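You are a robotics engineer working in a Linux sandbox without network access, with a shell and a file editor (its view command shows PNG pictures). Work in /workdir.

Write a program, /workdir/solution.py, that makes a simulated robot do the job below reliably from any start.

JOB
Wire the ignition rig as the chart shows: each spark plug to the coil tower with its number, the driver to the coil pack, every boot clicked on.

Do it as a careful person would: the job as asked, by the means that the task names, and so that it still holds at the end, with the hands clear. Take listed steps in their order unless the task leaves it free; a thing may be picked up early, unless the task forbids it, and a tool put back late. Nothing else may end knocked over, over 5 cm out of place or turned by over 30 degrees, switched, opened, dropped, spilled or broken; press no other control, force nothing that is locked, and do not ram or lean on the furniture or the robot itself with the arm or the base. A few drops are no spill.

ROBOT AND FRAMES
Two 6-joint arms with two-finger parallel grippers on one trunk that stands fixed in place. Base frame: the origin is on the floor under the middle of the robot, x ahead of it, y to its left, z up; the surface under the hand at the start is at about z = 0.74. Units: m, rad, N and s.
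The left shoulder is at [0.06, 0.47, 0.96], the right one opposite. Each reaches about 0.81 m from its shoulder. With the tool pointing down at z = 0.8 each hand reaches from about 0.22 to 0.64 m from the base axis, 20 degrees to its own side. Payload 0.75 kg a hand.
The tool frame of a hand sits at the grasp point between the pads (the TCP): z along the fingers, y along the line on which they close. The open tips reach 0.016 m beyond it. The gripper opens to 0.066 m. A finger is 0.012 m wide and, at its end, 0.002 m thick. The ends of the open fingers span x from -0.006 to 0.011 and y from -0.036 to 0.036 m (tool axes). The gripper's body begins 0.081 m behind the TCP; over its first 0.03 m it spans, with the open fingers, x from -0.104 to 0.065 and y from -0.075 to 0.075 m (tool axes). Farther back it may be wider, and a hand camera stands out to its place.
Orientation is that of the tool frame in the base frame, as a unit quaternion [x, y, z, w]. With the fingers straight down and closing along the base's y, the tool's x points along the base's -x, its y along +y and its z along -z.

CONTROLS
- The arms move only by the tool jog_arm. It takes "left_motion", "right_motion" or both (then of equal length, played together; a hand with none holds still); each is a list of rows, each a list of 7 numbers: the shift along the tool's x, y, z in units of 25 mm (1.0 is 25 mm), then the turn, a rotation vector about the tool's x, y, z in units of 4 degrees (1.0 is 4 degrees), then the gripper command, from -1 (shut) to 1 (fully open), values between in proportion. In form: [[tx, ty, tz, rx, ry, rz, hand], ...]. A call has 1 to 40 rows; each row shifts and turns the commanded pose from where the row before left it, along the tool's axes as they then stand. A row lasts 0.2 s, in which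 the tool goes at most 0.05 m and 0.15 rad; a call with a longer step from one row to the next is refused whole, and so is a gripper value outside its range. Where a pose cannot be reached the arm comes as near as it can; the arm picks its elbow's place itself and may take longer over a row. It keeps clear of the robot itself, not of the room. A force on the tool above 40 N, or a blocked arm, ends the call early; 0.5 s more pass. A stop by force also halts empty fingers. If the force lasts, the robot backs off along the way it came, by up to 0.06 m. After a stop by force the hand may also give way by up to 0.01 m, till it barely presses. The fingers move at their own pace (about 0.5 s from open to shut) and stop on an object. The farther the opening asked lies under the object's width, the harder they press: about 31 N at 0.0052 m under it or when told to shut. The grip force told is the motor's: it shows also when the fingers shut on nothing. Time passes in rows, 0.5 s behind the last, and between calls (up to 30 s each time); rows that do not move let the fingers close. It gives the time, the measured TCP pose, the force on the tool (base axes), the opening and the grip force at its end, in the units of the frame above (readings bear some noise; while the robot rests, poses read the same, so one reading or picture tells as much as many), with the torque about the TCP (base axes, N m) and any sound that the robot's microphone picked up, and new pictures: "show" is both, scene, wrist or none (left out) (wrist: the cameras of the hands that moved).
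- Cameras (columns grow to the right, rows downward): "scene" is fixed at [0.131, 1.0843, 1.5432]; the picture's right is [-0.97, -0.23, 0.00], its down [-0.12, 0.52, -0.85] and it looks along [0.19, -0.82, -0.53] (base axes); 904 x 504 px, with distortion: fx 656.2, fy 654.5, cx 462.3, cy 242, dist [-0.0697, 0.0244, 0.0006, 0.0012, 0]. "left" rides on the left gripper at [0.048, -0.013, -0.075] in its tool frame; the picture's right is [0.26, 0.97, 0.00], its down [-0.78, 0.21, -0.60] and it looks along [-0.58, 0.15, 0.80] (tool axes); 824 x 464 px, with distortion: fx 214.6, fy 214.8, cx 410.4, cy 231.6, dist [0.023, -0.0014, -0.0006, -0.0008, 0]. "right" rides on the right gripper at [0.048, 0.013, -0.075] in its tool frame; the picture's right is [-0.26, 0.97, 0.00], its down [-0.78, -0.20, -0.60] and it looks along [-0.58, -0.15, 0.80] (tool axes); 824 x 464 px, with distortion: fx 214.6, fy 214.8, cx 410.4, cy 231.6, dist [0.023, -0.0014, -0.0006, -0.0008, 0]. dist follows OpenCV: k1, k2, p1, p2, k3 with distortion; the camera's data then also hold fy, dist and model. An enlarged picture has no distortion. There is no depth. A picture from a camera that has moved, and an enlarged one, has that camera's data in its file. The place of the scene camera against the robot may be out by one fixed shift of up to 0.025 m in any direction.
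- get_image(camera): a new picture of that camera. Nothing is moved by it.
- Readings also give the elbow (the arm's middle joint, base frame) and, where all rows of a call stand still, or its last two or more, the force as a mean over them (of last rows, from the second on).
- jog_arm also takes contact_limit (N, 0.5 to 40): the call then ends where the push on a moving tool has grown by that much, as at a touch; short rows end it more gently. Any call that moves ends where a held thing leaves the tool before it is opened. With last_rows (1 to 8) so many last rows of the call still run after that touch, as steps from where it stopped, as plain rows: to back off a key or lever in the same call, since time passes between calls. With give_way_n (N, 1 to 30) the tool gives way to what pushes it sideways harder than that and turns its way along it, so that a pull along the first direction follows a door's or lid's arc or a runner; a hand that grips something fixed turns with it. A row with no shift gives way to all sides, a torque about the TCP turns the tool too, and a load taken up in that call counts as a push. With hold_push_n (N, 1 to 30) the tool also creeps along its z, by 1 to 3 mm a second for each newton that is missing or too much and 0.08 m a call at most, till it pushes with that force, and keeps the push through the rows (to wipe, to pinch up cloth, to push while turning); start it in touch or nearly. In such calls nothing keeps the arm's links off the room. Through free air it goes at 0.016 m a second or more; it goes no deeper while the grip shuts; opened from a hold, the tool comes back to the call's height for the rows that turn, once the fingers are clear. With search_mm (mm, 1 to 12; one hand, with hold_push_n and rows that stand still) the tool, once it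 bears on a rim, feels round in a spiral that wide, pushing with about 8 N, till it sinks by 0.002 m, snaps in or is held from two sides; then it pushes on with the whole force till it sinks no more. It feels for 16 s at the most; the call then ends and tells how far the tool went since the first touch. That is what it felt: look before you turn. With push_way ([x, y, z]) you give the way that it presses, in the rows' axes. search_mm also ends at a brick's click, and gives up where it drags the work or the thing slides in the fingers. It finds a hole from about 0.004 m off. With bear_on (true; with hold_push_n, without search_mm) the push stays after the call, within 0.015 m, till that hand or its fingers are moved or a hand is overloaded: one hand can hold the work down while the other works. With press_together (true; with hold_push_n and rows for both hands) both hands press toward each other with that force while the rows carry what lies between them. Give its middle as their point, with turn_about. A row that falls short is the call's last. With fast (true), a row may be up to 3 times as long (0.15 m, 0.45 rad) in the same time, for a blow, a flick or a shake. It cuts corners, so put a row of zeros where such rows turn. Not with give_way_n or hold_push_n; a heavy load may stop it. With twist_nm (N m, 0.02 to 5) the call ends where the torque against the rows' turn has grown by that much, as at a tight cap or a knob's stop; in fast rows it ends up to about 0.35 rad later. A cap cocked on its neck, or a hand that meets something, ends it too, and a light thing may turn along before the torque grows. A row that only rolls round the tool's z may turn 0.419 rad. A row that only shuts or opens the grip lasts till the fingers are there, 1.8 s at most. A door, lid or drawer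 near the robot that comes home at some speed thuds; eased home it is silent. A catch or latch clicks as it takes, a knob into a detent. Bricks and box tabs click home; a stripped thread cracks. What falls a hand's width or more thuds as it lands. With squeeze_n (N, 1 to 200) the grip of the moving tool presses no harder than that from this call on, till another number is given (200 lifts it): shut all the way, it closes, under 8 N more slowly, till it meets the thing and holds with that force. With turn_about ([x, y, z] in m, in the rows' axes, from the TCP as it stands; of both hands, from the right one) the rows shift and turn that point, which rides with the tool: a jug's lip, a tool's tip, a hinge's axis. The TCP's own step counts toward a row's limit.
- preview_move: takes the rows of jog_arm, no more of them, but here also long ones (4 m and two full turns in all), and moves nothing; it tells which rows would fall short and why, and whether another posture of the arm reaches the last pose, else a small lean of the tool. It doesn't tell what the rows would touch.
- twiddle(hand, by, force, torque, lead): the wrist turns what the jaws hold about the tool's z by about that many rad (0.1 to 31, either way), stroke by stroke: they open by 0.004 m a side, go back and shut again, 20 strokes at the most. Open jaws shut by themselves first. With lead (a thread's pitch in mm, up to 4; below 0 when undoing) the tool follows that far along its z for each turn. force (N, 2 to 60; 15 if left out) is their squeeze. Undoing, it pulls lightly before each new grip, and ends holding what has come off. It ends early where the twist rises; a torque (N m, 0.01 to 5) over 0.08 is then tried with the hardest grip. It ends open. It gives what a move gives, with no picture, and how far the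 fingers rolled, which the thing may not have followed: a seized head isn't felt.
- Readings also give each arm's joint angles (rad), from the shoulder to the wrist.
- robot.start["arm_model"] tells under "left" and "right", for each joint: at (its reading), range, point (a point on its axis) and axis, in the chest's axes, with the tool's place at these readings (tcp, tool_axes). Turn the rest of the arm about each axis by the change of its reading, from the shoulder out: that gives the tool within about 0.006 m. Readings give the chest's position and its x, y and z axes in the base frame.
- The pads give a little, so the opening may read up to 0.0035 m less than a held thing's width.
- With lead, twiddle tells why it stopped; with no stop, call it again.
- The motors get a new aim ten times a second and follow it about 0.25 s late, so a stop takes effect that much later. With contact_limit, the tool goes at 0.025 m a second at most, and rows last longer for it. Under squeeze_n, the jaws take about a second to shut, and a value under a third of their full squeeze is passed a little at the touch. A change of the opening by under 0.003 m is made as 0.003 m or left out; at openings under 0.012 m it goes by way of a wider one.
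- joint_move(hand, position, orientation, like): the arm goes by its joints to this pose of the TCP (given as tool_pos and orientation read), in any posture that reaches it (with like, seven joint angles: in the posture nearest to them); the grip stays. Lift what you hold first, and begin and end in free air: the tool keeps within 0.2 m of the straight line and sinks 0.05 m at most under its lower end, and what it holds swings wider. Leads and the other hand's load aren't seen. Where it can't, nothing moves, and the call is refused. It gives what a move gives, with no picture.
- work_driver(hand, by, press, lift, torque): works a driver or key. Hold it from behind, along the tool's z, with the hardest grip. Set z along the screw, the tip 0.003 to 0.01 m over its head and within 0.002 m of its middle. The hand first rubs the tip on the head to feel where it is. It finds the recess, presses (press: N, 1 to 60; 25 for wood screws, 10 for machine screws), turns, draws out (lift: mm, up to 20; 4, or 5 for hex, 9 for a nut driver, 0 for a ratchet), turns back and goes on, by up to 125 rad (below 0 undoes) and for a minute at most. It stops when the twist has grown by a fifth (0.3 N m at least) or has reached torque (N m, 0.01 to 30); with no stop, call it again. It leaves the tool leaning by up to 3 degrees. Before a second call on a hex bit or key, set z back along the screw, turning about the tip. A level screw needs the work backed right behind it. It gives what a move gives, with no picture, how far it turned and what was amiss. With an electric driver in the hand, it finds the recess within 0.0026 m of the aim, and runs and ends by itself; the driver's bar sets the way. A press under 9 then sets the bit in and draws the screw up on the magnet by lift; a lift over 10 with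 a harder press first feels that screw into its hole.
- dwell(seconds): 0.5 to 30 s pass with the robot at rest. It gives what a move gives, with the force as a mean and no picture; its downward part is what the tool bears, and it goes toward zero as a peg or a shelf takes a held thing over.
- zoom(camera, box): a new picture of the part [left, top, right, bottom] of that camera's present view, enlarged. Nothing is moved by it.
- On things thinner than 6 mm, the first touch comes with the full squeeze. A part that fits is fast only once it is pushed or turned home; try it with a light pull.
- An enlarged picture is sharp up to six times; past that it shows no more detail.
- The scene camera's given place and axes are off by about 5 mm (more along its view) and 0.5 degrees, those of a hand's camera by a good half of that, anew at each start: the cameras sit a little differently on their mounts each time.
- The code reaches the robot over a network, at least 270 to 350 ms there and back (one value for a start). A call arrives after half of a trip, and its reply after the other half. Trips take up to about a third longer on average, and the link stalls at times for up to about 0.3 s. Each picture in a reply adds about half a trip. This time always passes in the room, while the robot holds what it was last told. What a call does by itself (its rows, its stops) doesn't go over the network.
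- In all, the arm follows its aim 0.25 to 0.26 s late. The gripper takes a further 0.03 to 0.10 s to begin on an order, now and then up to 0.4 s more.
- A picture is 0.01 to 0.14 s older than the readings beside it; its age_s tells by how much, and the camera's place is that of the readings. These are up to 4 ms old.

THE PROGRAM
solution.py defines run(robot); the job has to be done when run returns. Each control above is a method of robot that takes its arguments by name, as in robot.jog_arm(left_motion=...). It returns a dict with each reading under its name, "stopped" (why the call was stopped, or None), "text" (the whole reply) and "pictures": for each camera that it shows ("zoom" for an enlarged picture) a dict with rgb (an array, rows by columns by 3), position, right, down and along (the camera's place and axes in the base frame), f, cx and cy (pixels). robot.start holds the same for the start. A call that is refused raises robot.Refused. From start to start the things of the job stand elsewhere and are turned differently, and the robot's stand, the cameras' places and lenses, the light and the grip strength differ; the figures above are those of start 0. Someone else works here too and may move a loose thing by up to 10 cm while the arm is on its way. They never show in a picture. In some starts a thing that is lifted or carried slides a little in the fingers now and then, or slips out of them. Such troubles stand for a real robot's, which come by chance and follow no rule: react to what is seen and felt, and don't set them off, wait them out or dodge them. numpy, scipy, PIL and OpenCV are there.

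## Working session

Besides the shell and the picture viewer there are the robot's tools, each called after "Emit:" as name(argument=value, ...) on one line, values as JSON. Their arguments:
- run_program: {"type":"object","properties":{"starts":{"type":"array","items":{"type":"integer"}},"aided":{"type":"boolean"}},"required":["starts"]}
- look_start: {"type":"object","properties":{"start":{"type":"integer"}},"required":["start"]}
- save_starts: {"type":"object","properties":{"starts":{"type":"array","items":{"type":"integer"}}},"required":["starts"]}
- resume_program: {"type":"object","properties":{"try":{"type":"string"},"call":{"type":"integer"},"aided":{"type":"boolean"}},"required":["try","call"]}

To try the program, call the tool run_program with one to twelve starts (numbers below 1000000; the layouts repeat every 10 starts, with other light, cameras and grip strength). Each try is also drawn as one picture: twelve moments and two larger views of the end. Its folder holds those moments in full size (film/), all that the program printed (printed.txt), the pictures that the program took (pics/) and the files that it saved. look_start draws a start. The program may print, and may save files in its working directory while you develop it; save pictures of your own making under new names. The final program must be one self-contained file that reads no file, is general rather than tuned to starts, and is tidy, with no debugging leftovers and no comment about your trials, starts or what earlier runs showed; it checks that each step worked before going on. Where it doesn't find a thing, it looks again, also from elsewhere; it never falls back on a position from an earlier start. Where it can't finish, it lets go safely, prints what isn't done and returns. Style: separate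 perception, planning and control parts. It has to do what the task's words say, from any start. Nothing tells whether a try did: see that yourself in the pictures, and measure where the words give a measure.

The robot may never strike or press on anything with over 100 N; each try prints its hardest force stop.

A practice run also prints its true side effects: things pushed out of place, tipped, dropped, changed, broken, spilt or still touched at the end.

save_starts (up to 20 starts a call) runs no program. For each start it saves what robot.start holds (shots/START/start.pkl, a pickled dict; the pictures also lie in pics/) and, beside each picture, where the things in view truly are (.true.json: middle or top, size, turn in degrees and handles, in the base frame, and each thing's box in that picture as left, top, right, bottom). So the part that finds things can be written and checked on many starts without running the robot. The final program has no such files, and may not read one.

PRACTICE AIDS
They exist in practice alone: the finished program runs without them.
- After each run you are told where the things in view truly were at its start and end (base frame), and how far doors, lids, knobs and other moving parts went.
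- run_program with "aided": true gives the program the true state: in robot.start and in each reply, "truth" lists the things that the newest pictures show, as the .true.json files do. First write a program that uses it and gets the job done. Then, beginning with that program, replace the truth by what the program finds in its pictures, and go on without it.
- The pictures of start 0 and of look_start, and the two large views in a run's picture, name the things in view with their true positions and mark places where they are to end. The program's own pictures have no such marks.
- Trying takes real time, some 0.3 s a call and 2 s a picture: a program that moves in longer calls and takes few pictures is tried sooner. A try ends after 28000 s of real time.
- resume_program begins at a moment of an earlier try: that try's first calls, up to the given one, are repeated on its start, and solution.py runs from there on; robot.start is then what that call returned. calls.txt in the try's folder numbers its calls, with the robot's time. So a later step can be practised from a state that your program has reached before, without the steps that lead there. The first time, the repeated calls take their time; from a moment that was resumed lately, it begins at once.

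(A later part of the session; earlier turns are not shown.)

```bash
    ways, moved = displacements(before, after), np.full(len(after), 0.7 * pull)
    rows, columns = linear_sum_assignment(np.minimum(ways, 0.08))
    moved[columns] = np.where(ways[rows, columns] < 0.08, ways[rows, columns], 0.7 * pull)
    slack = np.array([pulled.kind.span - norm(boot.mouth - pulled.mouth) for boot in after])
    cost = ((moved - pull) / (0.3 * pull)) ** 2 + np.minimum(slack / 0.015, 2.5) ** 2
    order = np.argsort(cost)
    if not len(order) or moved[order[0]] < 0.3 * pull or not -0.03 < slack[order[0]] < (0.25 if stretched else 0.035):
        return None
    rivals = [index for index in order[1:] if moved[index] > 0.3 * pull]
    return None if rivals and cost[rivals[0]] < cost[order[0]] + 3 else after[order[0]]


def newcomer(known, boots, last_seen, anchor):
    """Of these boots, the one that is none of the known ones and hangs on the anchor."""
    def cost(boot):
        ways = np.minimum(displacements(known, [other for other in boots if other is not boot]), 0.15)
        return ways[linear_sum_assignment(ways)].sum() + 0.3 * norm(boot.middle - last_seen)
    return min((boot for boot in boots if norm(boot.mouth - anchor) < boot.kind.span), key=cost, default=None)
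E
python - <<'E'
s=open('src/a_geometry.py').read()
s=s.replace("import itertools\nfrom dataclasses import dataclass","import functools\nimport itertools\nfrom dataclasses import dataclass, replace").replace("from scipy import ndimage\n","").replace("import least_squares","import linear_sum_assignment")
open('src/a_geometry.py','w').write(s)
s=open('src/c_models.py').read()
s=s.replace("BENCH_Z = -0.050","BENCH_Z, BENCH_FRONT = -0.050, -0.297")
s=s.replace('''        return self.profile[-1][1]
''','''        return self.profile[-1][1]

    @property
    def span(self):
        """From mouth to mouth when the lead lies straight."""
        return self.wire_length + 2 * BOOT_LENGTH
''').replace("0.0033, 0.52","0.0033, 0.50").replace("0.0028, 0.30","0.0028, 0.28")
s=s.replace('''def label_centre''','''def kind_for(post):
    return DRIVER_LEAD if post in (COIL_IN, DRIVER) else PLUG_LEAD


def label_centre''',1)
open('src/c_models.py','w').write(s)
s=open('src/f_boots.py').read()
s=s.replace('''def placed_from_afar''','''def lead_points(colours, without=None):
    """Where on the bench a picture shows leads, leaving out one boot and the start of its wire."""
    view, mask = colours.view, (colours.mask(BLUE) | colours.mask(YELLOW)).astype(np.uint8)
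    if without is not None:
        ring = np.array([rot(X * angle) @ Y for angle in np.linspace(0, 2 * np.pi, 24)])
        rings = [without.frame()(x * X + (radius + 0.0004) * ring)
                 for x, radius in ((-0.085, 0.007), *without.kind.profile)]
        for pair in zip(rings, rings[1:]):
            cv2.fillConvexPoly(mask, cv2.convexHull(np.rint(view.project(np.vstack(pair))).astype(np.int32)), 0)
        mask = cv2.distanceTransform(mask, cv2.DIST_L2, 5) > 0.0018 * view.scale(without.middle)
    points = view.on_level(np.argwhere(mask)[:, ::-1], BENCH_Z + PLUG_LEAD.wire_radius)
    grid = 0.003 if without is None else 0.001
    return points[np.unique(np.rint(points[:, :2] / grid), axis=0, return_index=True)[1]]


class Bench:
    """What a survey found: the boots, and the points that leads cover."""

    def __init__(self, boots, clutter):
        self.boots, self.clutter = boots, cKDTree(clutter)

    def free(self, kind=None):
        return [boot for boot in self.boots if boot.post is None and kind in (None, boot.kind)]

    def on_post(self, post):
        return next((boot for boot in self.boots if boot.post == post), None)


def placed_from_afar''')
s=s.replace("if boot.match > 0.5])","if boot.match > 0.56])")
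open('src/f_boots.py','w').write(s)
s=open('src/n_looking.py').read()
s=s.replace("to_rig, boots = cameras.calibration.rig.inv(), []","to_rig, boots, clutter = cameras.calibration.rig.inv(), [], []")
s=s.replace("    return distinct(boots)","            clutter.append(lead_points(colours))\n    return Bench(distinct(boots), np.vstack(clutter))")
s=s.replace("arm.calibration.sightings_by(arm.hand) >= len(stations)","turn >= len(stations) - 1 and arm.calibration.sightings_by(arm.hand) >= 5")
s=s.replace("((-0.05, 0.10, 0.09), (35, 0, 0))]","((-0.05, 0.10, 0.09), (28, 0, 0))]")
open('src/n_looking.py','w').write(s)
s=open('src/m_arm.py').read()
s=s.replace('''self.opening, self.held, self.heard = FULL_OPENING, None, ""''','''self.opening, self.held = FULL_OPENING, None''').replace('''            arm.heard += reply["text"]\n''','')
s=s.replace('''class Arm:''','''class Link:
    """Passes calls on to the robot and counts the clicks that it hears."""

    def __init__(self, robot):
        self.robot, self.start, self.clicks = robot, robot.start, 0

    def call(self, control, **arguments):
        try:
            reply = getattr(self.robot, control)(**arguments)
        except self.robot.Refused as refusal:
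            raise StepFailed(f"{control} was refused: {refusal}") from refusal
        self.clicks += any(sound in str(reply.get("heard")) for sound in ("snap", "click"))
        return reply


class Arm:''')
s=s.replace("robot.jog_arm(**{name",'link.call("jog_arm", **{name').replace("self.robot.zoom(camera",'self.link.call("zoom", camera')
s=s.replace("def __init__(self, robot, hand, calibration):\n        self.robot, self.hand, self.side, self.calibration = robot,","def __init__(self, link, hand, calibration):\n        self.link, self.hand, self.side, self.calibration = link,").replace("self.take(robot.start)","self.take(link.start)")
s=s.replace("def __init__(self, robot, calibration, arms):\n        self.robot, self.calibration, self.arms = robot,","def __init__(self, link, calibration, arms):\n        self.link, self.calibration, self.arms = link,").replace('robot.start["pictures"], Labels','link.start["pictures"], Labels')
s=s.replace('''    def solve(self''','''    @property
    def carried(self):
        """The held boot in the rig's frame."""
        return self.held.seen_from(self.tool.inv())

    def solve(self''')
s=s.replace('''    def set_opening''','''    def give_per_newton(self, way):
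        """How far each joint must be aimed ahead to push with one newton along this way."""
        return (self.calibration.rig.R @ way) @ self.kinematics.jacobian(self.q)[1][:3] / self.STIFFNESS

    def relax(self):
        """Stop pushing."""
        send({self: [self.q + (self.lag_rising + self.lag_falling) / 2]})

    def set_opening''')
s=s.replace('''    def __init__(self, link, hand''','''    STIFFNESS = np.array([190.0, 110.0, 380.0, 48.0, 50.0, 10.0])  # N m per rad

    def __init__(self, link, hand''')
s=s.replace('''        lag = np.clip(self.aim - self.q, -0.04, 0.04)
''','''        most = np.array([0.007, 0.036, 0.018, 0.009, 0.009, 0.009])
        lag = np.clip(self.aim - self.q, -most, most)
''')
open('src/m_arm.py','w').write(s)
s=open('src/n_looking.py').read()
s=s.replace("def find_rig(robot, calibration, arms, cameras):","def find_rig(link, calibration, arms, cameras):").replace('robot.get_image(camera=name)','link.call("get_image", camera=name)')
open('src/n_looking.py','w').write(s)
E
cat > src/o_handling.py <<'E'


# ======================================================================================
# Control: taking, laying down and seating a boot
# ======================================================================================

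TRAVEL_HEIGHT = 0.075


def rise(arm):
    """Draw the hand up and away from the rig, to where it passes over everything."""
    tool = arm.tool
    if tool.p[2] < TRAVEL_HEIGHT - 0.01:
        back = tool.moved(0.03 * unit(np.cross(np.cross(tool.R[:, 1], Z), tool.R[:, 1])))
        above = Frame(back.R, (min(back.p[0], back.p[0] / 2 - 0.015), back.p[1], max(back.p[2], TRAVEL_HEIGHT)))
        arm.move(arm.nearest(back), arm.nearest(above), step=0.012)
    arm.trim = np.zeros(6)


def withdraw(arm):
    """Bring an empty hand to its resting place."""
    rise(arm)
    arm.move(resting(arm.side), step=0.04)


def look_at_boot(arm, cameras, boot, margin, within):
    """The boot as the hand's camera now shows it, with the picture."""
    colours = Colours(cameras.look(arm.hand, boot.middle - 0.008 * boot.axis, margin))
    found = [fit_boot(colours, boot, 0.004)]
    if found[0].match < 0.75:
        found += find_boots(colours, boot.kind, boot.middle[2])
    found = [other for other in found if other.match > 0.45
             and norm(other.middle - boot.middle) < within and other.axis @ boot.axis > 0.5]
    if not found:
        raise StepFailed(f"a {boot.kind.name} boot is no longer where it was")
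    return max(found, key=lambda other: other.match - 10 * norm(other.middle - boot.middle)), colours


def feel_and_see_held(arm, cameras):
    """Measure how the boot lies in the fingers; whether it is there, held by its barrel alone."""
    kind, best = arm.held.kind, None
    if not -0.0045 < arm.width - 2 * kind.boot_radius < 0.0015:
        return False
    view = cameras.look(arm.hand, arm.carried.frame()([(0, 0, 0), (-BOOT_LENGTH, 0, 0)]), 0.02)
    view.frame = cameras.calibration.mount(arm.hand)
    colours, frame = Colours(view), arm.held.frame(-Z)
    for slide, tip in sorted(itertools.product((0, 0.007, -0.007, 0.014), (0, 0.2, -0.2, 0.4, -0.4)),
                             key=lambda start: abs(start[0]) + abs(start[1]) / 30):
        axis = frame.R @ rot(Y * tip) @ X
        found = fit_boot(colours, Boot(kind, arm.held.middle + (BARREL_MIDDLE + slide) * axis, axis), 0.004)
        best = found if best is None or found.match > best.match else best
        if best.match > 0.68:
            break
    if best.match < 0.35 or abs(best.middle[1]) > 0.005:
        return False
    arm.held = best
    return True


def require_good_hold(arm, cameras):
    if not (feel_and_see_held(arm, cameras) and fit_to_seat(arm.held)):
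        raise StepFailed(f"the boot slipped in the {arm.hand} hand")


def grasp(arm, cameras, boot, grips, filled, failed, within=0.022):
    """Close the hand on a boot with the best of these grips; whether any of them will do."""
    grip, _ = choose_grip(arm.solve, boot, grips, filled, failed=failed)
    if grip is None:
        return False
    wires = np.zeros((0, 3))
    if boot.post is None:
        rise(arm)
        arm.opening = 0.05
        high = grip.frame(boot, 0.03)
        arm.move(arm.nearest(high.moved(Z * max(TRAVEL_HEIGHT - high.p[2], 0.05))), rest=1)
        boot, colours = look_at_boot(arm, cameras, boot, 0.045 + within, within)
        wires = lead_points(colours, boot)
        wires = wires[norm(wires - boot.middle) < 0.07]
        grip, _ = choose_grip(arm.solve, boot, grips, filled, wires, failed)
        if grip is None:
            return False
        if norm(arm.tool.to(grip.frame(boot))[3:]) > 0.25:
            arm.move(arm.nearest(Frame(grip.frame(boot).R, arm.tool.p)))
    failed.append(grip)
    arm.opening = grip.opening(boot.kind)
    arm.move(grip.frame(boot, 0.03), step=0.015)
    arm.move(grip.frame(boot, 0.019), step=0.004, rest=1)
    boot, _ = look_at_boot(arm, cameras, boot, 0.032, 0.008)
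    for back in (0.013, 0.006, 0.0):
        arm.move(grip.frame(boot, back), step=0.003)
    arm.settle(grip.frame(boot), 0.002, tries=1)
    arm.set_opening(0.0)
    arm.held = boot.seen_from(replace(grip, aside=0.0, turn=180 * round(grip.turn / 180)).frame(boot))
    return True


def let_go(arm):
    arm.relax()
    arm.set_opening(min(max(arm.width, 0.012) + 0.010, FULL_OPENING))
    arm.held = None


def lay_down(arm, places, partner=None):
    """Lay the held boot on the first of these places that the arm reaches, and give that place.

    partner is the arm that holds the lead's other end; it gives way as far as needed.
    """
    hold = arm.carried.frame().inv() @ arm.tool
    for place in places:
        down = (place.frame() @ hold).moved(0.0015 * Z)
        over = down.moved(0.025 * Z)
        if arm.solve(down) is None or arm.solve(over) is None:
            continue
        if partner is not None:
            line = place.mouth - partner.carried.mouth
            short = norm(line) - place.kind.span + 0.02
            if short > 0:
                partner.move(partner.nearest(partner.tool.moved(short * unit(line * (1, 1, 0)))), step=0.015)
        tool = arm.tool
        if tool.p[2] < -0.02:
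            clear = tool.moved((0, 0, 0.008)).moved((min(-0.03 - tool.p[0], 0), 0, 0.004))
            arm.move(arm.nearest(tool.moved(0.006 * Z)), arm.nearest(clear), over, step=0.01)
        else:
            rise(arm)
            arm.move(arm.nearest(Frame(over.R, (*over.p[:2], arm.tool.p[2]))), over, step=0.02)
        arm.move(down, step=0.006)
        let_go(arm)
        rise(arm)
        return place
    raise StepFailed("there is no place to lay a boot down")


def push_home(arm, post, frame_at):
    """Push the held boot along its post, a little harder each time it sticks, till it clicks."""
    clicks, depth, gained, light = arm.link.clicks, arm.carried.mouth[0], 0.001, [0, 3, 4]
    for _ in range(60):
        on_line, ahead = (arm.solve(frame_at(depth + more)) for more in (0.0, 0.001))
        if on_line is None or ahead is None:
            break
        give = arm.give_per_newton(X)
        push = give[light] @ (arm.aim - arm.q)[light] / (give[light] @ give[light])
        if push > (27 if depth > 0.005 else 9) or depth > SEAT_DEPTH + 0.008:
            break
        step = 0.45 * (on_line - arm.q) + (0.5 + 700 * gained) * (ahead - on_line) + 1.2 * give
        if norm(arm.force) > 31:  # the elbow's friction counts toward the robot's force limit
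            step[1:3] = arm.give_per_newton(unit(arm.force))[1:3] * (norm(arm.force) - 29)
        if send({arm: [arm.aim + step]}) or arm.link.clicks > clicks:
            break
        gained, depth = np.clip(arm.carried.mouth[0] - depth, 0, 0.0015), arm.carried.mouth[0]
    depth = arm.carried.mouth[0]
    arm.relax()
    return depth


def line_up(arm, cameras, post, filled):
    """Bring the held boot's mouth over the tip of a post; gives the tool's frame by depth."""
    roll = seating_roll(arm.solve, arm.held, post, filled)
    frame_at = lambda depth, up=0.0: holding_frame(arm.held, TIPS[post] + (depth, 0, up), 0, roll)
    if arm.carried.post == post:
        return frame_at
    if norm(arm.carried.mouth - TIPS[post]) > 0.045:
        rise(arm)
        arm.move(frame_at(-0.035, 0.06), step=0.02)
        require_good_hold(arm, cameras)
    arm.move(frame_at(-0.035), step=0.012)
    for depth in (-0.027, -0.020):
        arm.move(frame_at(depth), step=0.004, rest=1)
    cameras.sight_rig(arm.hand, around_post(post))
    require_good_hold(arm, cameras)
    for depth in (-0.014, -0.009, -0.005, -0.002, 0.001, 0.004):
        arm.move(frame_at(depth), step=0.003)
    return frame_at


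def see_post(arm, cameras, post):
    """The boot on a post, from close by; None if there is none."""
    cameras.sight_rig(arm.hand, around_post(post))
    colours = Colours(cameras.look(arm.hand, TIPS[post] - 0.012 * X, 0.034))
    found = [fit_boot(colours, Boot(kind_for(post), TIPS[post] + depth * X, X), 0.004)
             for depth in (SEAT_DEPTH, 0.009, 0.004)]
    boot = max(found, key=lambda boot: boot.match)
    return boot if boot.match > 0.45 and boot.post == post else None


def is_home(boot):
    return boot is not None and boot.mouth[0] > SEAT_DEPTH - 0.0018


def seat(arm, cameras, post, filled):
    """Click the held boot onto a post, let go of it, and see that it sits."""
    failed = []
    for _ in range(5):
        frame_at, clicks = line_up(arm, cameras, post, filled), arm.link.clicks
        push_home(arm, post, frame_at)
        if arm.link.clicks == clicks:
            seen = feel_and_see_held(arm, cameras)
            if seen and not (arm.carried.post == post and arm.carried.mouth[0] > 0.008):
                arm.move(arm.tool.moved(-0.025 * X), step=0.005)
                continue
        let_go(arm)
        arm.move(arm.tool @ Frame(p=-0.04 * Z), step=0.01, rest=1)
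        boot = see_post(arm, cameras, post)
        if boot is None:
            raise StepFailed("a boot did not stay on its post")
        if is_home(boot) and (arm.link.clicks > clicks or failed):
            return
        if not grasp(arm, cameras, boot, SEATING_GRIPS, set(filled) - {post}, failed):
            break
        require_good_hold(arm, cameras)
    raise StepFailed("a boot did not click on")
E
cat > src/z_job.py <<'E'


# ======================================================================================
# Control: the job
# ======================================================================================


class Job:
    """Wires the rig lead by lead, going by what it sees after each step."""

    MOST_SETBACKS = 25

    def __init__(self, robot):
        self.link = Link(robot)
        self.calibration = Calibration(robot.start)
        self.arms = {hand: Arm(self.link, hand, self.calibration) for hand in HANDS}
        self.left, self.right = self.arms.values()
        self.cameras = Cameras(self.link, self.calibration, self.arms)
        self.pairs, self.clicked, self.checked = [], set(), False
        self.bench, self.bystanders, self.last_held = None, [], {}
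        self.setbacks, self.troubled = 0, []

    def work(self):
        find_rig(self.link, self.calibration, self.arms, self.cameras)
        for arm in self.arms.values():
            calibrate(arm, self.cameras)
        self.pairs = [*read_numbers(self.arms, self.cameras).items(), (COIL_IN, DRIVER)]
        upset = False
        while not self.checked:
            try:
                if upset:
                    self.recover()
                upset = False
                self.next_step()
            except StepFailed as failure:
                upset, self.setbacks = True, self.setbacks + 1
                if self.setbacks > self.MOST_SETBACKS:
                    raise
                print(f"Trying again: {failure}.")

    def next_step(self):
        open_pairs = [pair for pair in self.pairs if not self.clicked.intersection(pair)]
        halves = [(post, other) for pair in self.pairs for post, other in (pair, pair[::-1])
                  if other in self.clicked and post not in self.clicked]
        if halves:
            self.finish_lead(*halves[0])
        elif any(plug in PLUGS for plug, _ in open_pairs):
            self.begin_plug_lead([pair for pair in open_pairs if pair[0] in PLUGS])
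        elif open_pairs:
            self.begin_driver_lead()
        else:
            self.checked = self.look_round()

    def arm_for(self, post):
        return self.left if post in PLUGS else self.right

    def other(self, arm):
        return self.right if arm is self.left else self.left

    def look_round(self):
        """Survey the bench with both hands; whether the posts are as they were thought to be."""
        for arm in self.arms.values():
            rise(arm)
        self.bench = survey([self.left, self.right], self.cameras, (0.0, -0.07, 0.07)[self.setbacks % 3])
        doubtful = [post for post in range(len(TIPS))
                    if (not is_home(self.bench.on_post(post)) if post in self.clicked else self.bench.on_post(post))]
        before = set(self.clicked)
        for post in doubtful:
            self.check_post(post)
        return self.clicked == before

    def check_post(self, post):
        """Look at a post from close by, and press on a boot that is not quite home."""
        arm = self.arm_for(post)
        withdraw(self.other(arm))
        station = Frame(leaning(24, 0, -15 * arm.side), TIPS[post] + (-0.02, 0.015 * arm.side, 0.06))
        arm.move(arm.nearest(station.moved(0.05 * Z)), arm.nearest(station), rest=1)
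        boot = see_post(arm, self.cameras, post)
        if not (post in self.clicked and is_home(boot)):
            self.clicked.discard(post)
            if boot is not None and grasp(arm, self.cameras, boot, SEATING_GRIPS, self.clicked, []):
                require_good_hold(arm, self.cameras)
                self.click_on(arm, post)
        withdraw(arm)

    def click_on(self, arm, post):
        seat(arm, self.cameras, post, self.clicked)
        self.clicked.add(post)
        withdraw(arm)

    def take(self, arm, boot, anchor=None):
        """Get a boot into the hand ready for seating, first shifting it if it lies badly."""
        partner = self.other(arm) if self.other(arm).held else None
        failed, within = [], 0.022
        for _ in range(4):
            if grasp(arm, self.cameras, boot, SEATING_GRIPS, self.clicked, failed, within):
                if feel_and_see_held(arm, self.cameras) and fit_to_seat(arm.held):
                    return
            elif not grasp(arm, self.cameras, boot, SHIFTING_GRIPS, self.clicked, failed, within):
                break
            boot, within = arm.carried, 0.035
            if arm.width < 0.003:
                let_go(arm)
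                continue
            wish = boot.middle + 0.05 * boot.axis
            wish[0] = np.clip(wish[0], BENCH_FRONT + 0.07, -0.08)
            handy = (place for place in places_to_lay(boot, wish, self.bench, anchor)
                     if choose_grip(arm.solve, place, SEATING_GRIPS[:5], self.clicked)[1] < 1.2)
            boot, failed = lay_down(arm, handy, partner), []
        raise StepFailed(f"a {boot.kind.name} boot could not be taken")

    def begin_plug_lead(self, pairs):
        """Take both ends of a blue lead, carry them to a pair of posts and seat the plug's."""
        if not (self.left.held or self.right.held):
            if not self.look_round() or self.clear_the_posts():
                return
            boots = next_boots(self.bench.free(PLUG_LEAD))
            if not boots:
                raise StepFailed("no free blue boot was found")
            boot = min(boots, key=lambda b: sum(norm(b.middle - place) < 0.06 for place in self.troubled))
            self.troubled.append(boot.middle)
            self.bystanders = [other for other in boots if other is not boot]
            self.take(self.left if side_of(boot) > 0 else self.right, boot)
        for arm in self.arms.values():
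            if not arm.held:
                self.take_other_end(self.other(arm))
        self.troubled = []
        plug, tower = next_pair(pairs, self.bystanders)
        self.carry(plug, tower)
        self.click_on(self.left, plug)

    def take_other_end(self, holder):
        """Pull at the held end of a lead, see which boot follows, and take that one."""
        arm, side, pull = self.other(holder), holder.side, 0.035
        if holder.carried.mouth[2] > 0.03 or side * holder.carried.axis[1] < 0.5:
            rise(holder)
            for height in (0.06, BENCH_Z + 0.035):
                holder.move(carrying_frame(holder.solve, holder.held, (-0.14, 0.03 + 0.28 * side, height), 85 * side),
                            step=0.015)
        far_side = lambda bench: [boot for boot in bench.free(PLUG_LEAD)
                                  if norm(boot.middle - holder.carried.middle) > 0.25]
        before = far_side(survey([arm], self.cameras))
        for tug in range(4):
            boot = holder.carried
            goal = boot.mouth + pull * unit(boot.axis * (1, 1, 0) + side * Y)
            goal[0], goal[2] = np.clip(goal[0], BENCH_FRONT + 0.04, -0.035), BENCH_Z + 0.025 + 0.015 * tug
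            holder.move(holder.nearest(holder.tool.moved(0.006 * Z)),
                        holder.nearest(holder.tool.moved(goal - boot.mouth)), step=0.008)
            bench = survey([arm], self.cameras)
            after = far_side(bench)
            mate = follower(before, after, holder.carried, pull, stretched=tug > 0)
            if mate is not None:
                self.bystanders = [other for other in self.bystanders if side_of(other) == side]
                self.bystanders += [other for other in after if other is not mate and side_of(other) != side]
                self.bench = bench
                return self.take(arm, mate)
            before = after
        self.put_away(holder)
        raise StepFailed("the other end of a lead was not made out")

    def carry(self, plug, tower):
        """Lift both ends and bring them round before their posts, the right one waiting aside."""
        tops = {}
        for arm in self.arms.values():
            tool = arm.tool
            inward = 0.012 * unit(self.other(arm).tool.p - tool.p)
            back = tool.moved(0.03 * unit(np.cross(np.cross(tool.R[:, 1], Z), tool.R[:, 1])))
            tops[arm] = [arm.nearest(back), arm.nearest(Frame(back.R, (min(back.p[0], back.p[0] / 2 - 0.015),
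                                                                       back.p[1], TRAVEL_HEIGHT)).moved(inward))]
        move_together(tops, 0.012)
        middle = (POST_Y[plug] + POST_Y[tower]) / 2
        ends = {self.left: POST_Y[plug] + 0.02, self.right: min(POST_Y[tower], POST_Y[plug] - 0.28)}
        move_together({arm: [carrying_frame(arm.solve, arm.held, (-0.07, middle + 0.25 * arm.side, 0.10), 50 * arm.side)]
                       for arm in ends}, 0.02)
        move_together({arm: [carrying_frame(arm.solve, arm.held, (-0.045, ends[arm], 0.07), 0)] for arm in ends}, 0.02)

    def finish_lead(self, post, other):
        """Seat the second end of a lead, picking it up first if it is not in the hand."""
        arm = self.arm_for(post)
        if not arm.held:
            if not self.look_round():
                return
            known = self.bystanders if kind_for(post) is PLUG_LEAD else []
            boots = self.bench.free(kind_for(post))
            boot = newcomer(known, boots, self.last_held.get(arm, TIPS[post]), TIPS[other])
            if boot is None or displacements(known, [boot]).min(initial=1.0) < 0.012:
                raise StepFailed("the loose end of a lead was not found")
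            withdraw(self.other(arm))
            self.take(arm, boot, TIPS[other])
        self.click_on(arm, post)

    def clear_the_posts(self):
        """Draw the yellow lead aside if it lies on the rig; whether that was needed."""
        boots = self.bench.free(DRIVER_LEAD)
        if not any(boot.middle[2] > -0.015 and boot.middle[0] > -0.04 for boot in boots):
            return False
        self.draw_driver_lead(min(boots, key=lambda boot: boot.middle[1]), 0.09)
        return True

    def draw_driver_lead(self, boot, way):
        """Draw the yellow lead to the right by one of its boots."""
        if not grasp(self.right, self.cameras, boot, SHIFTING_GRIPS, self.clicked, []):
            raise StepFailed("the yellow lead could not be drawn out")
        wish = np.array([np.clip(boot.middle[0], -0.16, -0.07), max(boot.middle[1] - way, -0.53)])
        lay_down(self.right, places_to_lay(boot, wish, self.bench))

    def begin_driver_lead(self):
        """Draw the yellow lead out from under the blue ones and seat its left end."""
        if not self.look_round():
            return
        boots = sorted(self.bench.free(DRIVER_LEAD), key=lambda boot: boot.middle[1])
        if not boots:
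            raise StepFailed("the yellow lead was not found")
        withdraw(self.left)
        if boots[0].middle[1] > -0.47 and boots[0].axis[1] < 0 and (len(boots) < 2 or boots[-1].middle[1] > -0.16):
            return self.draw_driver_lead(boots[0], 0.35)
        self.take(self.right, boots[-1])
        self.click_on(self.right, COIL_IN if len(boots) > 1 or boots[0].axis[1] > 0 else DRIVER)

    def put_away(self, arm):
        """Lay the held boot down on its hand's side of the bench."""
        boot, partner = arm.carried, self.other(arm) if self.other(arm).held else None
        anchor = next((TIPS[other] for pair in self.pairs for post, other in (pair, pair[::-1])
                       if other in self.clicked and post not in self.clicked), None)
        wish = np.array([np.clip(boot.middle[0], -0.2, -0.1), arm.side * max(arm.side * boot.middle[1], 0.26)])
        outward = Boot(boot.kind, boot.mouth, boot.axis if abs(boot.axis[1]) > 0.7 else arm.side * Y)
        self.last_held[arm] = lay_down(arm, places_to_lay(outward, wish, self.bench, anchor), partner).middle

    def recover(self):
        """After a setback: keep what is held well, lay down what is held badly, and get clear."""
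        for arm in self.arms.values():
            arm.relax()
            if arm.held:
                self.last_held[arm] = arm.carried.middle
                well = feel_and_see_held(arm, self.cameras) and fit_to_seat(arm.held)
                if arm.width < 0.003 or arm.carried.post is not None or (not well and arm.tool.p[2] < -0.025):
                    let_go(arm)
                elif not well or (arm.held.kind is DRIVER_LEAD and not self.clicked & {COIL_IN, DRIVER}):
                    self.put_away(arm)
            if not arm.held:
                withdraw(arm)

    def stand_back(self):
        """Leave nothing in the hands, and the hands clear of the work."""
        for arm in self.arms.values():
            for step in (self.put_away, let_go, withdraw) if arm.held else (withdraw,):
                with contextlib.suppress(StepFailed):
                    step(arm)

    def undone(self):
        names = {COIL_IN: "the coil pack's input", DRIVER: "the driver"}
        names.update({post: f"spark plug {count + 1} from the left" for count, post in enumerate(PLUGS)})
        names.update({post: f"coil tower {count + 1} from the left" for count, post in enumerate(TOWERS)})
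        return [names[post] for post in sorted(names) if post not in self.clicked] or ["the final check"]


def run(robot):
    job = Job(robot)
    try:
        job.work()
        print("The rig is wired: all ten boots clicked on and were seen to sit home.")
    except StepFailed as failure:
        print(f"Stopped because {failure}. Not done: {', '.join(job.undone())}.")
    if job.calibration.sightings:
        job.stand_back()
E
sed -i 's/^import functools/import contextlib\nimport functools/' src/a_geometry.py
cat > devtail.py <<'E'

# ---- dev tracing ----
np.set_printoptions(precision=1,suppress=True,linewidth=250)
_tr=None; _R=None; _depth=[0]
def _s(v):
    if isinstance(v,Boot): return f"<{v.kind.name[0]} {np.round(v.mouth*1e3,1)} {np.round(v.axis*57.3).astype(int)} {v.match:.2f}>"
    if isinstance(v,Arm): return v.hand
    if isinstance(v,Grip): return f"G({v.pitch},{v.roll},{v.turn},{v.behind_mouth*1e3:.0f},{v.aside*1e3:.0f})"
    if isinstance(v,Bench): return ''.join('\n          '+_s(b)+f' {b.post}' for b in sorted(v.boots,key=lambda b:-b.mouth[1]))
    if isinstance(v,(list,tuple)): return '['+' '.join(_s(x) for x in v)+']' if len(v)<9 else '..'
    if isinstance(v,(bool,np.bool_,int,str,type(None))): return str(v)
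    if isinstance(v,float): return f'{v:.4f}'
    return ''
def _note(*a): print(_R.n,' '*_depth[0],*a,file=_tr,flush=True)
def _wrap(holder,name,before=True,after=None):
    f=holder[name] if isinstance(holder,dict) else getattr(holder,name)
    def g(*a,**k):
        if before: _note(name,*[x for x in map(_s,a) if x])
        _depth[0]+=1
        try: r=f(*a,**k)
        except StepFailed as e:
            if not getattr(e,'seen',0): e.seen=1; _note('FAILED',e)
            raise
        finally: _depth[0]-=1
        t=after(r,*a) if after else None
        if t: _note(name,'->',t)
        return r
    holder.__setitem__(name,g) if isinstance(holder,dict) else setattr(holder,name,g)
_g=globals(); _push=[False]
for _n in('lay_down','grasp','see_post','follower','newcomer'): _wrap(_g,_n,True,lambda r,*a:_s(r))
for _n in('survey','look_at_boot','seating_roll','next_pair'): _wrap(_g,_n,False,lambda r,*a:_s(r))
_wrap(_g,'choose_grip',False,lambda r,*a:_s(r) if len(a[2])>5 else None)
_wrap(_g,'seat')
_wrap(_g,'feel_and_see_held',False,lambda r,arm,c:f'{r} {_s(arm.held)} w={arm.width}')
_wrap(Cameras,'sight_rig',False,lambda r,c,name,*a:f'{r is not None} {c.arms[name].trim*1e3 if name in c.arms else ""} {len(c.calibration.sightings)}')
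for _n in('begin_plug_lead','finish_lead','begin_driver_lead','take','take_other_end','carry','recover','put_away','check_post','draw_driver_lead'): _wrap(Job,_n)
_ph=push_home
def push_home(arm,post,frame_at):
    _push[0]=(arm,post,[]); c=arm.link.clicks; r=_ph(arm,post,frame_at); S=np.array(_push[0][2]); _push[0]=False
    _note('PUSH',post,'click' if arm.link.clicks>c else 'NOCLICK',f'steps {len(S)} depth {r*1e3:.1f} push {S[:,0].max():.0f} reading {S[:,1].max():.0f} off {S[:,2].max()*1e3:.1f} q',arm.q); return r
def _sent(r,aims,*a):
    if _push[0]:
        arm,post,S=_push[0]; b=arm.carried; g=arm.give_per_newton(X)[[0,3,4]]; f=g@(arm.aim-arm.q)[[0,3,4]]/(g@g); S.append((f,norm(arm.force),norm((b.mouth-TIPS[post])[1:])))
        return f'~ {(b.mouth-TIPS[post])*1e3} {b.axis[1:]*57.3} {arm.force} {(arm.aim-arm.q)*1e3} {f:.1f} {r}'
    if r: return 'STOP '+r
    for arm in aims:
        if np.abs(arm.aim-arm.q).max()>.06: return f'BIGLAG {arm.hand} {(arm.aim-arm.q)*1e3} {arm.q} {arm.force}'
_wrap(_g,'send',False,_sent)
_lk=Cameras.look
def _look(self,name,*a,**k):
    v=_lk(self,name,*a,**k); _pk.dump((_R.n,v.frame.R,v.frame.p,*((self.calibration.mount(name).R,self.calibration.mount(name).p) if name in self.arms else (None,None))),_fr); _fr.flush(); return v
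Cameras.look=_look
_run=run
def run(robot):
    global _tr,_R,_fr
    _tr=open('trace.txt','w'); _fr=open('frames.pkl','wb'); _R=_Logged(robot); _run(_R)
E
cat > devlog.py <<'E'
import pickle as _pk
class _Logged:
    def __init__(s, robot):
        s._r=robot; s.start=robot.start; s.Refused=robot.Refused; s._f=open('log.pkl','wb'); s.n=0; s._put('start',{},robot.start)
    def _put(s,name,kw,r):
        d={k:v for k,v in r.items() if k!='pictures'}
        d['pictures']={c:{k:v for k,v in p.items() if k!='rgb'} for c,p in (r.get('pictures') or {}).items()}
        _pk.dump((s.n,name,kw,d),s._f); s._f.flush()
        if r.get('heard'): _note('HEARD',r['heard'])
    def __getattr__(s,name):
        def call(**kw):
            r=getattr(s._r,name)(**kw); s.n+=1; s._put(name,kw,r); return r
        return call
E
cat > build.sh <<'E'
#!/bin/sh
# dev build (with tracing); "build.sh final" for the clean one
cd /workdir
if [ "$1" = final ]; then cat src/*.py > solution.py; else cat devlog.py src/*.py devtail.py > solution.py; echo "Job.MOST_SETBACKS=${1:-6}" >> solution.py; fi
python -c "import solution"
E
chmod +x build.sh; ./build.sh; cat > t19.py <<'E'
from tools import *
lib(globals()); import time
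D=pickle.load(open('layouts.pkl','rb'))
for s,(R,p,vals,bs) in D.items():
    class Rb: start=load(f'8:{s}')[0][3]
    j=Job(Rb); j.calibration.begin(Frame(R,p)); j.calibration.values=vals
    boots=[Boot(PLUG_LEAD if k=='blue' else DRIVER_LEAD,m,a,x) for k,m,a,x in bs]; print('layout',s); t=time.time()
    for b in next_boots([b for b in boots if b.kind is PLUG_LEAD])+[b for b in boots if b.kind is DRIVER_LEAD and b.axis[1]<0]:
        arm=j.left if side_of(b)>0 else j.right
        g,c=choose_grip(arm.solve,b,SEATING_GRIPS,set())
        if c>.7: print('  ',b.kind.name,(b.middle*1e3).round(),g and (g.pitch,g.roll),round(c,1),choose_grip(arm.solve,b,SHIFTING_GRIPS,set()) if g is None else '')
    b=Boot(PLUG_LEAD,np.array([-.1,0,0]),X); held=b.seen_from(Grip(30,0).frame(b)); out=[]
    for post in range(10):
        arm=j.arm_for(post); r=seating_roll(arm.solve,held,post,set(range(10))); q=arm.solve(holding_frame(held,TIPS[post],0,r)); q2=arm.solve(holding_frame(held,TIPS[post]+(-.035,0,.06),0,r)); out.append(f'{r}:{q[2]:.1f},{q[4]:.1f}'+('!' if q2 is None else ''))
    print('   ',*out,round(time.time()-t,1))
print(held)
E
python t19.py
```

```text
layout 0
   blue [ -82. -195.  -41.] None inf (Grip(pitch=0, roll=0, turn=180, behind_mouth=0.0165, aside=0), np.float64(1.2246467991473532e-16))
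   blue [-141. -197.  -41.] None inf (Grip(pitch=0, roll=0, turn=180, behind_mouth=0.0165, aside=0), np.float64(1.2246467991473532e-16))
   blue [-266. -300.  -41.] None inf (Grip(pitch=0, roll=12, turn=180, behind_mouth=0.0165, aside=0), np.float64(0.33119994016771276))
   blue [-144. -365.  -41.] None inf (Grip(pitch=0, roll=0, turn=180, behind_mouth=0.0165, aside=0), np.float64(0.18378964759336092))
   yellow [ -45. -307.  -39.] None inf (Grip(pitch=0, roll=12, turn=0, behind_mouth=0.0165, aside=0), np.float64(0.42203169447421907))Traceback (most recent call last):
  File "/workdir/t19.py", line 14, in <module>
    arm=j.arm_for(post); r=seating_roll(arm.solve,held,post,set(range(10))); q=arm.solve(holding_frame(held,TIPS[post],0,r)); q2=arm.solve(holding_frame(held,TIPS[post]+(-.035,0,.06),0,r)); out.append(f'{r}:{q[2]:.1f},{q[4]:.1f}'+('!' if q2 is None else ''))
                                                                                                                                                                                                                ~^^^
TypeError: 'NoneType' object is not subscriptable
```

```bash
cd /workdir && ls && wc -l src/*.py && cat src/a_geometry.py src/b_kinematics.py && cat t17.py t19.py
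```

```text
build.sh
devlog.py
devtail.py
exp.py
exp5.py
exp7.py
exp8.py
layouts.pkl
old5
old7
old8
pics
runs
shots
solution.py
src
start0
t1.py
t10.py
t11.py
t12.py
t13.py
t14.py
t15.py
t16.py
t17.py
t18.py
t19.py
t2.py
t3.py
t4.py
t5.py
t6.py
t7.py
t8.py
t9.py
tools.py
view
   95 src/a_geometry.py
   61 src/b_kinematics.py
  149 src/c_models.py
  185 src/d_fitting.py
  142 src/e_calibration.py
  202 src/f_boots.py
  247 src/g_planning.py
  216 src/m_arm.py
   76 src/n_looking.py
  210 src/o_handling.py
  265 src/z_job.py
 1848 total
import contextlib
import functools
import itertools
from dataclasses import dataclass, replace

import cv2
import numpy as np
from scipy.optimize import linear_sum_assignment
from scipy.spatial import cKDTree
from scipy.spatial.transform import Rotation

# ======================================================================================
# Geometry
# ======================================================================================

X, Y, Z = np.eye(3)


def unit(v):
    v = np.asarray(v, float)
    return v / np.maximum(np.linalg.norm(v, axis=-1, keepdims=True), 1e-12)


def norm(v):
    return np.linalg.norm(v, axis=-1)


def rot(vector):
    """Rotation matrix of a rotation vector."""
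    return cv2.Rodrigues(np.asarray(vector, float))[0]


def rotvec(matrix):
    return Rotation.from_matrix(matrix).as_rotvec()


class Frame:
    """A rigid transform: rotation R and origin p."""

    def __init__(self, R=np.eye(3), p=(0.0, 0.0, 0.0)):
        self.R, self.p = np.array(R, float), np.array(p, float)

    def __matmul__(self, other):
        return Frame(self.R @ other.R, self.R @ other.p + self.p)

    def __call__(self, points):
        return np.asarray(points, float) @ self.R.T + self.p

    def inv(self):
        return Frame(self.R.T, -self.R.T @ self.p)

    def moved(self, shift=(0.0, 0.0, 0.0), turn=(0.0, 0.0, 0.0)):
        """Shifted, and turned about its own origin, both in the outer axes."""
        return Frame(rot(turn) @ self.R, self.p + shift)

    def to(self, other):
        """The shift and turn (six numbers) with which moved() gives the other frame."""
        return np.r_[other.p - self.p, rotvec(other.R @ self.R.T)]


class View:
    """An undistorted picture with its pinhole data and the camera's frame."""

    def __init__(self, picture):
        self.rgb = np.ascontiguousarray(picture["rgb"])
        self.f, self.c = float(picture["f"]), np.array([picture["cx"], picture["cy"]], float)
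        if picture.get("dist") is not None:
            lens = np.array([[self.f, 0, self.c[0]], [0, picture["fy"], self.c[1]], [0, 0, 1]])
            ideal = np.array([[self.f, 0, self.c[0]], [0, self.f, self.c[1]], [0, 0, 1]])
            self.rgb = cv2.undistort(self.rgb, lens, np.array(picture["dist"], float), None, ideal)
        axes = np.column_stack([picture[k] for k in ("right", "down", "along")])
        self.frame = Frame(Rotation.from_matrix(axes).as_matrix(), picture["position"])
        self.size = np.array(self.rgb.shape[1::-1])

    def pixels(self, local):
        """Pixels of points given in the camera's own frame."""
        return self.c + self.f * local[..., :2] / np.maximum(local[..., 2:], 1e-3)

    def project(self, points):
        return self.pixels(self.frame.inv()(points))

    def scale(self, points):
        """Pixels per metre at these points."""
        return self.f / np.maximum(self.frame.inv()(points)[..., 2], 1e-3)

    def rays(self, pixels):
        flat = (np.asarray(pixels, float) - self.c) / self.f
        return unit(np.concatenate([flat, np.ones_like(flat[..., :1])], -1)) @ self.frame.R.T

    def on_level(self, pixels, z):
        rays = self.rays(pixels)
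        return self.frame.p + rays * ((z - self.frame.p[2]) / np.minimum(rays[..., 2:], -1e-3))

    def inside(self, pixels, margin=0.0):
        return np.all((pixels >= margin) & (pixels <= self.size - 1 - margin), axis=-1)


class Kinematics:
    """One arm's six moving joints, from the robot's own arm model."""

    MOVING = [0, 1, 3, 4, 5, 6]

    def __init__(self, model, chest):
        take = lambda key: np.array(model[key], float)[self.MOVING]
        self.at, self.limits = take("at"), take("range")
        self.points, self.axes = chest(take("point")), unit(take("axis") @ chest.R.T)
        axes = Rotation.from_matrix(np.array(model["tool_axes"], float).T).as_matrix()
        self.tool = chest @ Frame(axes, model["tcp"])
        self.upright = self.chain(np.zeros(6))

    def chain(self, q):
        """The tool's frame and each joint's point and axis."""
        frame, points, axes = Frame(), [], []
        for point, axis, angle in zip(self.points, self.axes, q - self.at):
            points.append(frame(point))
            axes.append(frame.R @ axis)
            turn = rot(axis * angle)
            frame = frame @ Frame(turn, point - turn @ point)
        return frame @ self.tool, np.array(points), np.array(axes)

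    def forward(self, q):
        return self.chain(q)[0]

    def jacobian(self, q):
        tool, points, axes = self.chain(q)
        return tool, np.vstack([np.cross(axes, tool.p - points).T, axes.T])

    def inverse(self, goal, q):
        """Joint angles near q that put the tool at goal, or None."""
        for _ in range(40):
            tool, jacobian = self.jacobian(q)
            error = tool.to(goal)
            if norm(error) < 1e-6:
                return q
            step = np.linalg.solve(jacobian.T @ jacobian + 1e-6 * np.eye(6), jacobian.T @ error)
            q = q + step * min(1.0, 0.4 / np.abs(step).max())
        return None

    def usual_posture(self, goal):
        """Joint angles for a tool frame with the elbow up and the wrist bent down, or None."""
        tool, (_, shoulder, elbow, _, wrist, _), _ = self.upright
        upper, fore, out = elbow - shoulder, wrist - elbow, goal(tool.inv()(wrist)) - shoulder
        a, b, reach = norm(upper), norm(fore), norm(out)
        if not 0.1 < reach < a + b:
            return None
        waist, slope = -np.arctan2(out[1], out[0]), np.arctan2(norm(out[:2]), out[2])
        lift = slope - np.arccos((a * a + reach ** 2 - b * b) / (2 * a * reach)) - np.arctan2(upper[0], upper[2])
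        bend = slope + np.arccos((b * b + reach ** 2 - a * a) / (2 * b * reach)) - np.arctan2(fore[0], fore[2])
        rest = (rot(-Z * waist) @ rot(Y * bend)).T @ goal.R @ tool.R.T
        return np.array([waist, lift, bend - lift, -np.arctan2(rest[1, 2], rest[0, 2]),
                         np.arccos(np.clip(rest[2, 2], -1, 1)), -np.arctan2(rest[2, 1], -rest[2, 0])])

    def is_easy(self, q):
        """Within the joints' ranges, and with neither elbow nor wrist near straight."""
        margin = np.minimum(q - self.limits[:, 0], self.limits[:, 1] - q).min()
        return margin > 0.04 and q[2] > 0.6 and q[4] > 0.2 and abs(q[3]) < 1.9
from tools import *
lib(globals())
import time
L=load(7); st=L[0][3]; cal=Calibration(st); k=cal.kinematics['left']
rng=np.random.default_rng(0)
print(max(np.abs(k.usual_posture(k.forward(q))-q).max() for q in rng.uniform([-1,0,.7,-1.5,.3,-3],[1,1,2,1.5,2,3],(50,6))))
class Rb: start=st
arms={h:Arm(Rb,h,cal) for h in HANDS}
t=time.time(); [arms['left'].solve(Frame(leaning(0),[.35,.3,.9])) for i in range(100)]; print((time.time()-t)*10,'ms')
xs,ys=np.meshgrid(np.arange(.7,.1,-.002),np.arange(.7,-.7,-.002),indexing='ij'); P=np.dstack([xs,ys,xs*0+.75])
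ims=[]
for pitch,x in((0,.315),(13,.40)):
    im=np.zeros((*xs.shape,3),np.uint8)
    for c,(h,a) in enumerate(arms.items()):
        v=View(st['pictures'][h]); free=(cv2.GaussianBlur(v.rgb.max(2),(0,0),2)>50).astype(np.uint8)*255
        T=Frame(leaning(pitch,-15*a.side),[x,.27*a.side,1.15]); print(a.solve(T)); v.frame=T@cal.mount(h)
        im[...,c+1]=sample(free,v.project(P))
    cv2.rectangle(im,(75,50),(625,250),(255,255,255),1); ims.append(im)
for n in (34,35):
    pass
for h in HANDS:
    v=View(st['pictures'][h]); ims.append(sample(v.rgb,v.project(P-[0,0,.01]))[...,::-1])
sheet(ims,2,'view/a.jpg')
from tools import *
lib(globals()); import time
D=pickle.load(open('layouts.pkl','rb'))
for s,(R,p,vals,bs) in D.items():
    class Rb: start=load(f'8:{s}')[0][3]
    j=Job(Rb); j.calibration.begin(Frame(R,p)); j.calibration.values=vals
    boots=[Boot(PLUG_LEAD if k=='blue' else DRIVER_LEAD,m,a,x) for k,m,a,x in bs]; print('layout',s); t=time.time()
    for b in next_boots([b for b in boots if b.kind is PLUG_LEAD])+[b for b in boots if b.kind is DRIVER_LEAD and b.axis[1]<0]:
        arm=j.left if side_of(b)>0 else j.right
        g,c=choose_grip(arm.solve,b,SEATING_GRIPS,set())
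        if c>.7: print('  ',b.kind.name,(b.middle*1e3).round(),g and (g.pitch,g.roll),round(c,1),choose_grip(arm.solve,b,SHIFTING_GRIPS,set()) if g is None else '')
    b=Boot(PLUG_LEAD,np.array([-.1,0,0]),X); held=b.seen_from(Grip(30,0).frame(b)); out=[]
    for post in range(10):
        arm=j.arm_for(post); r=seating_roll(arm.solve,held,post,set(range(10))); q=arm.solve(holding_frame(held,TIPS[post],0,r)); q2=arm.solve(holding_frame(held,TIPS[post]+(-.035,0,.06),0,r)); out.append(f'{r}:{q[2]:.1f},{q[4]:.1f}'+('!' if q2 is None else ''))
    print('   ',*out,round(time.time()-t,1))
print(held)
```

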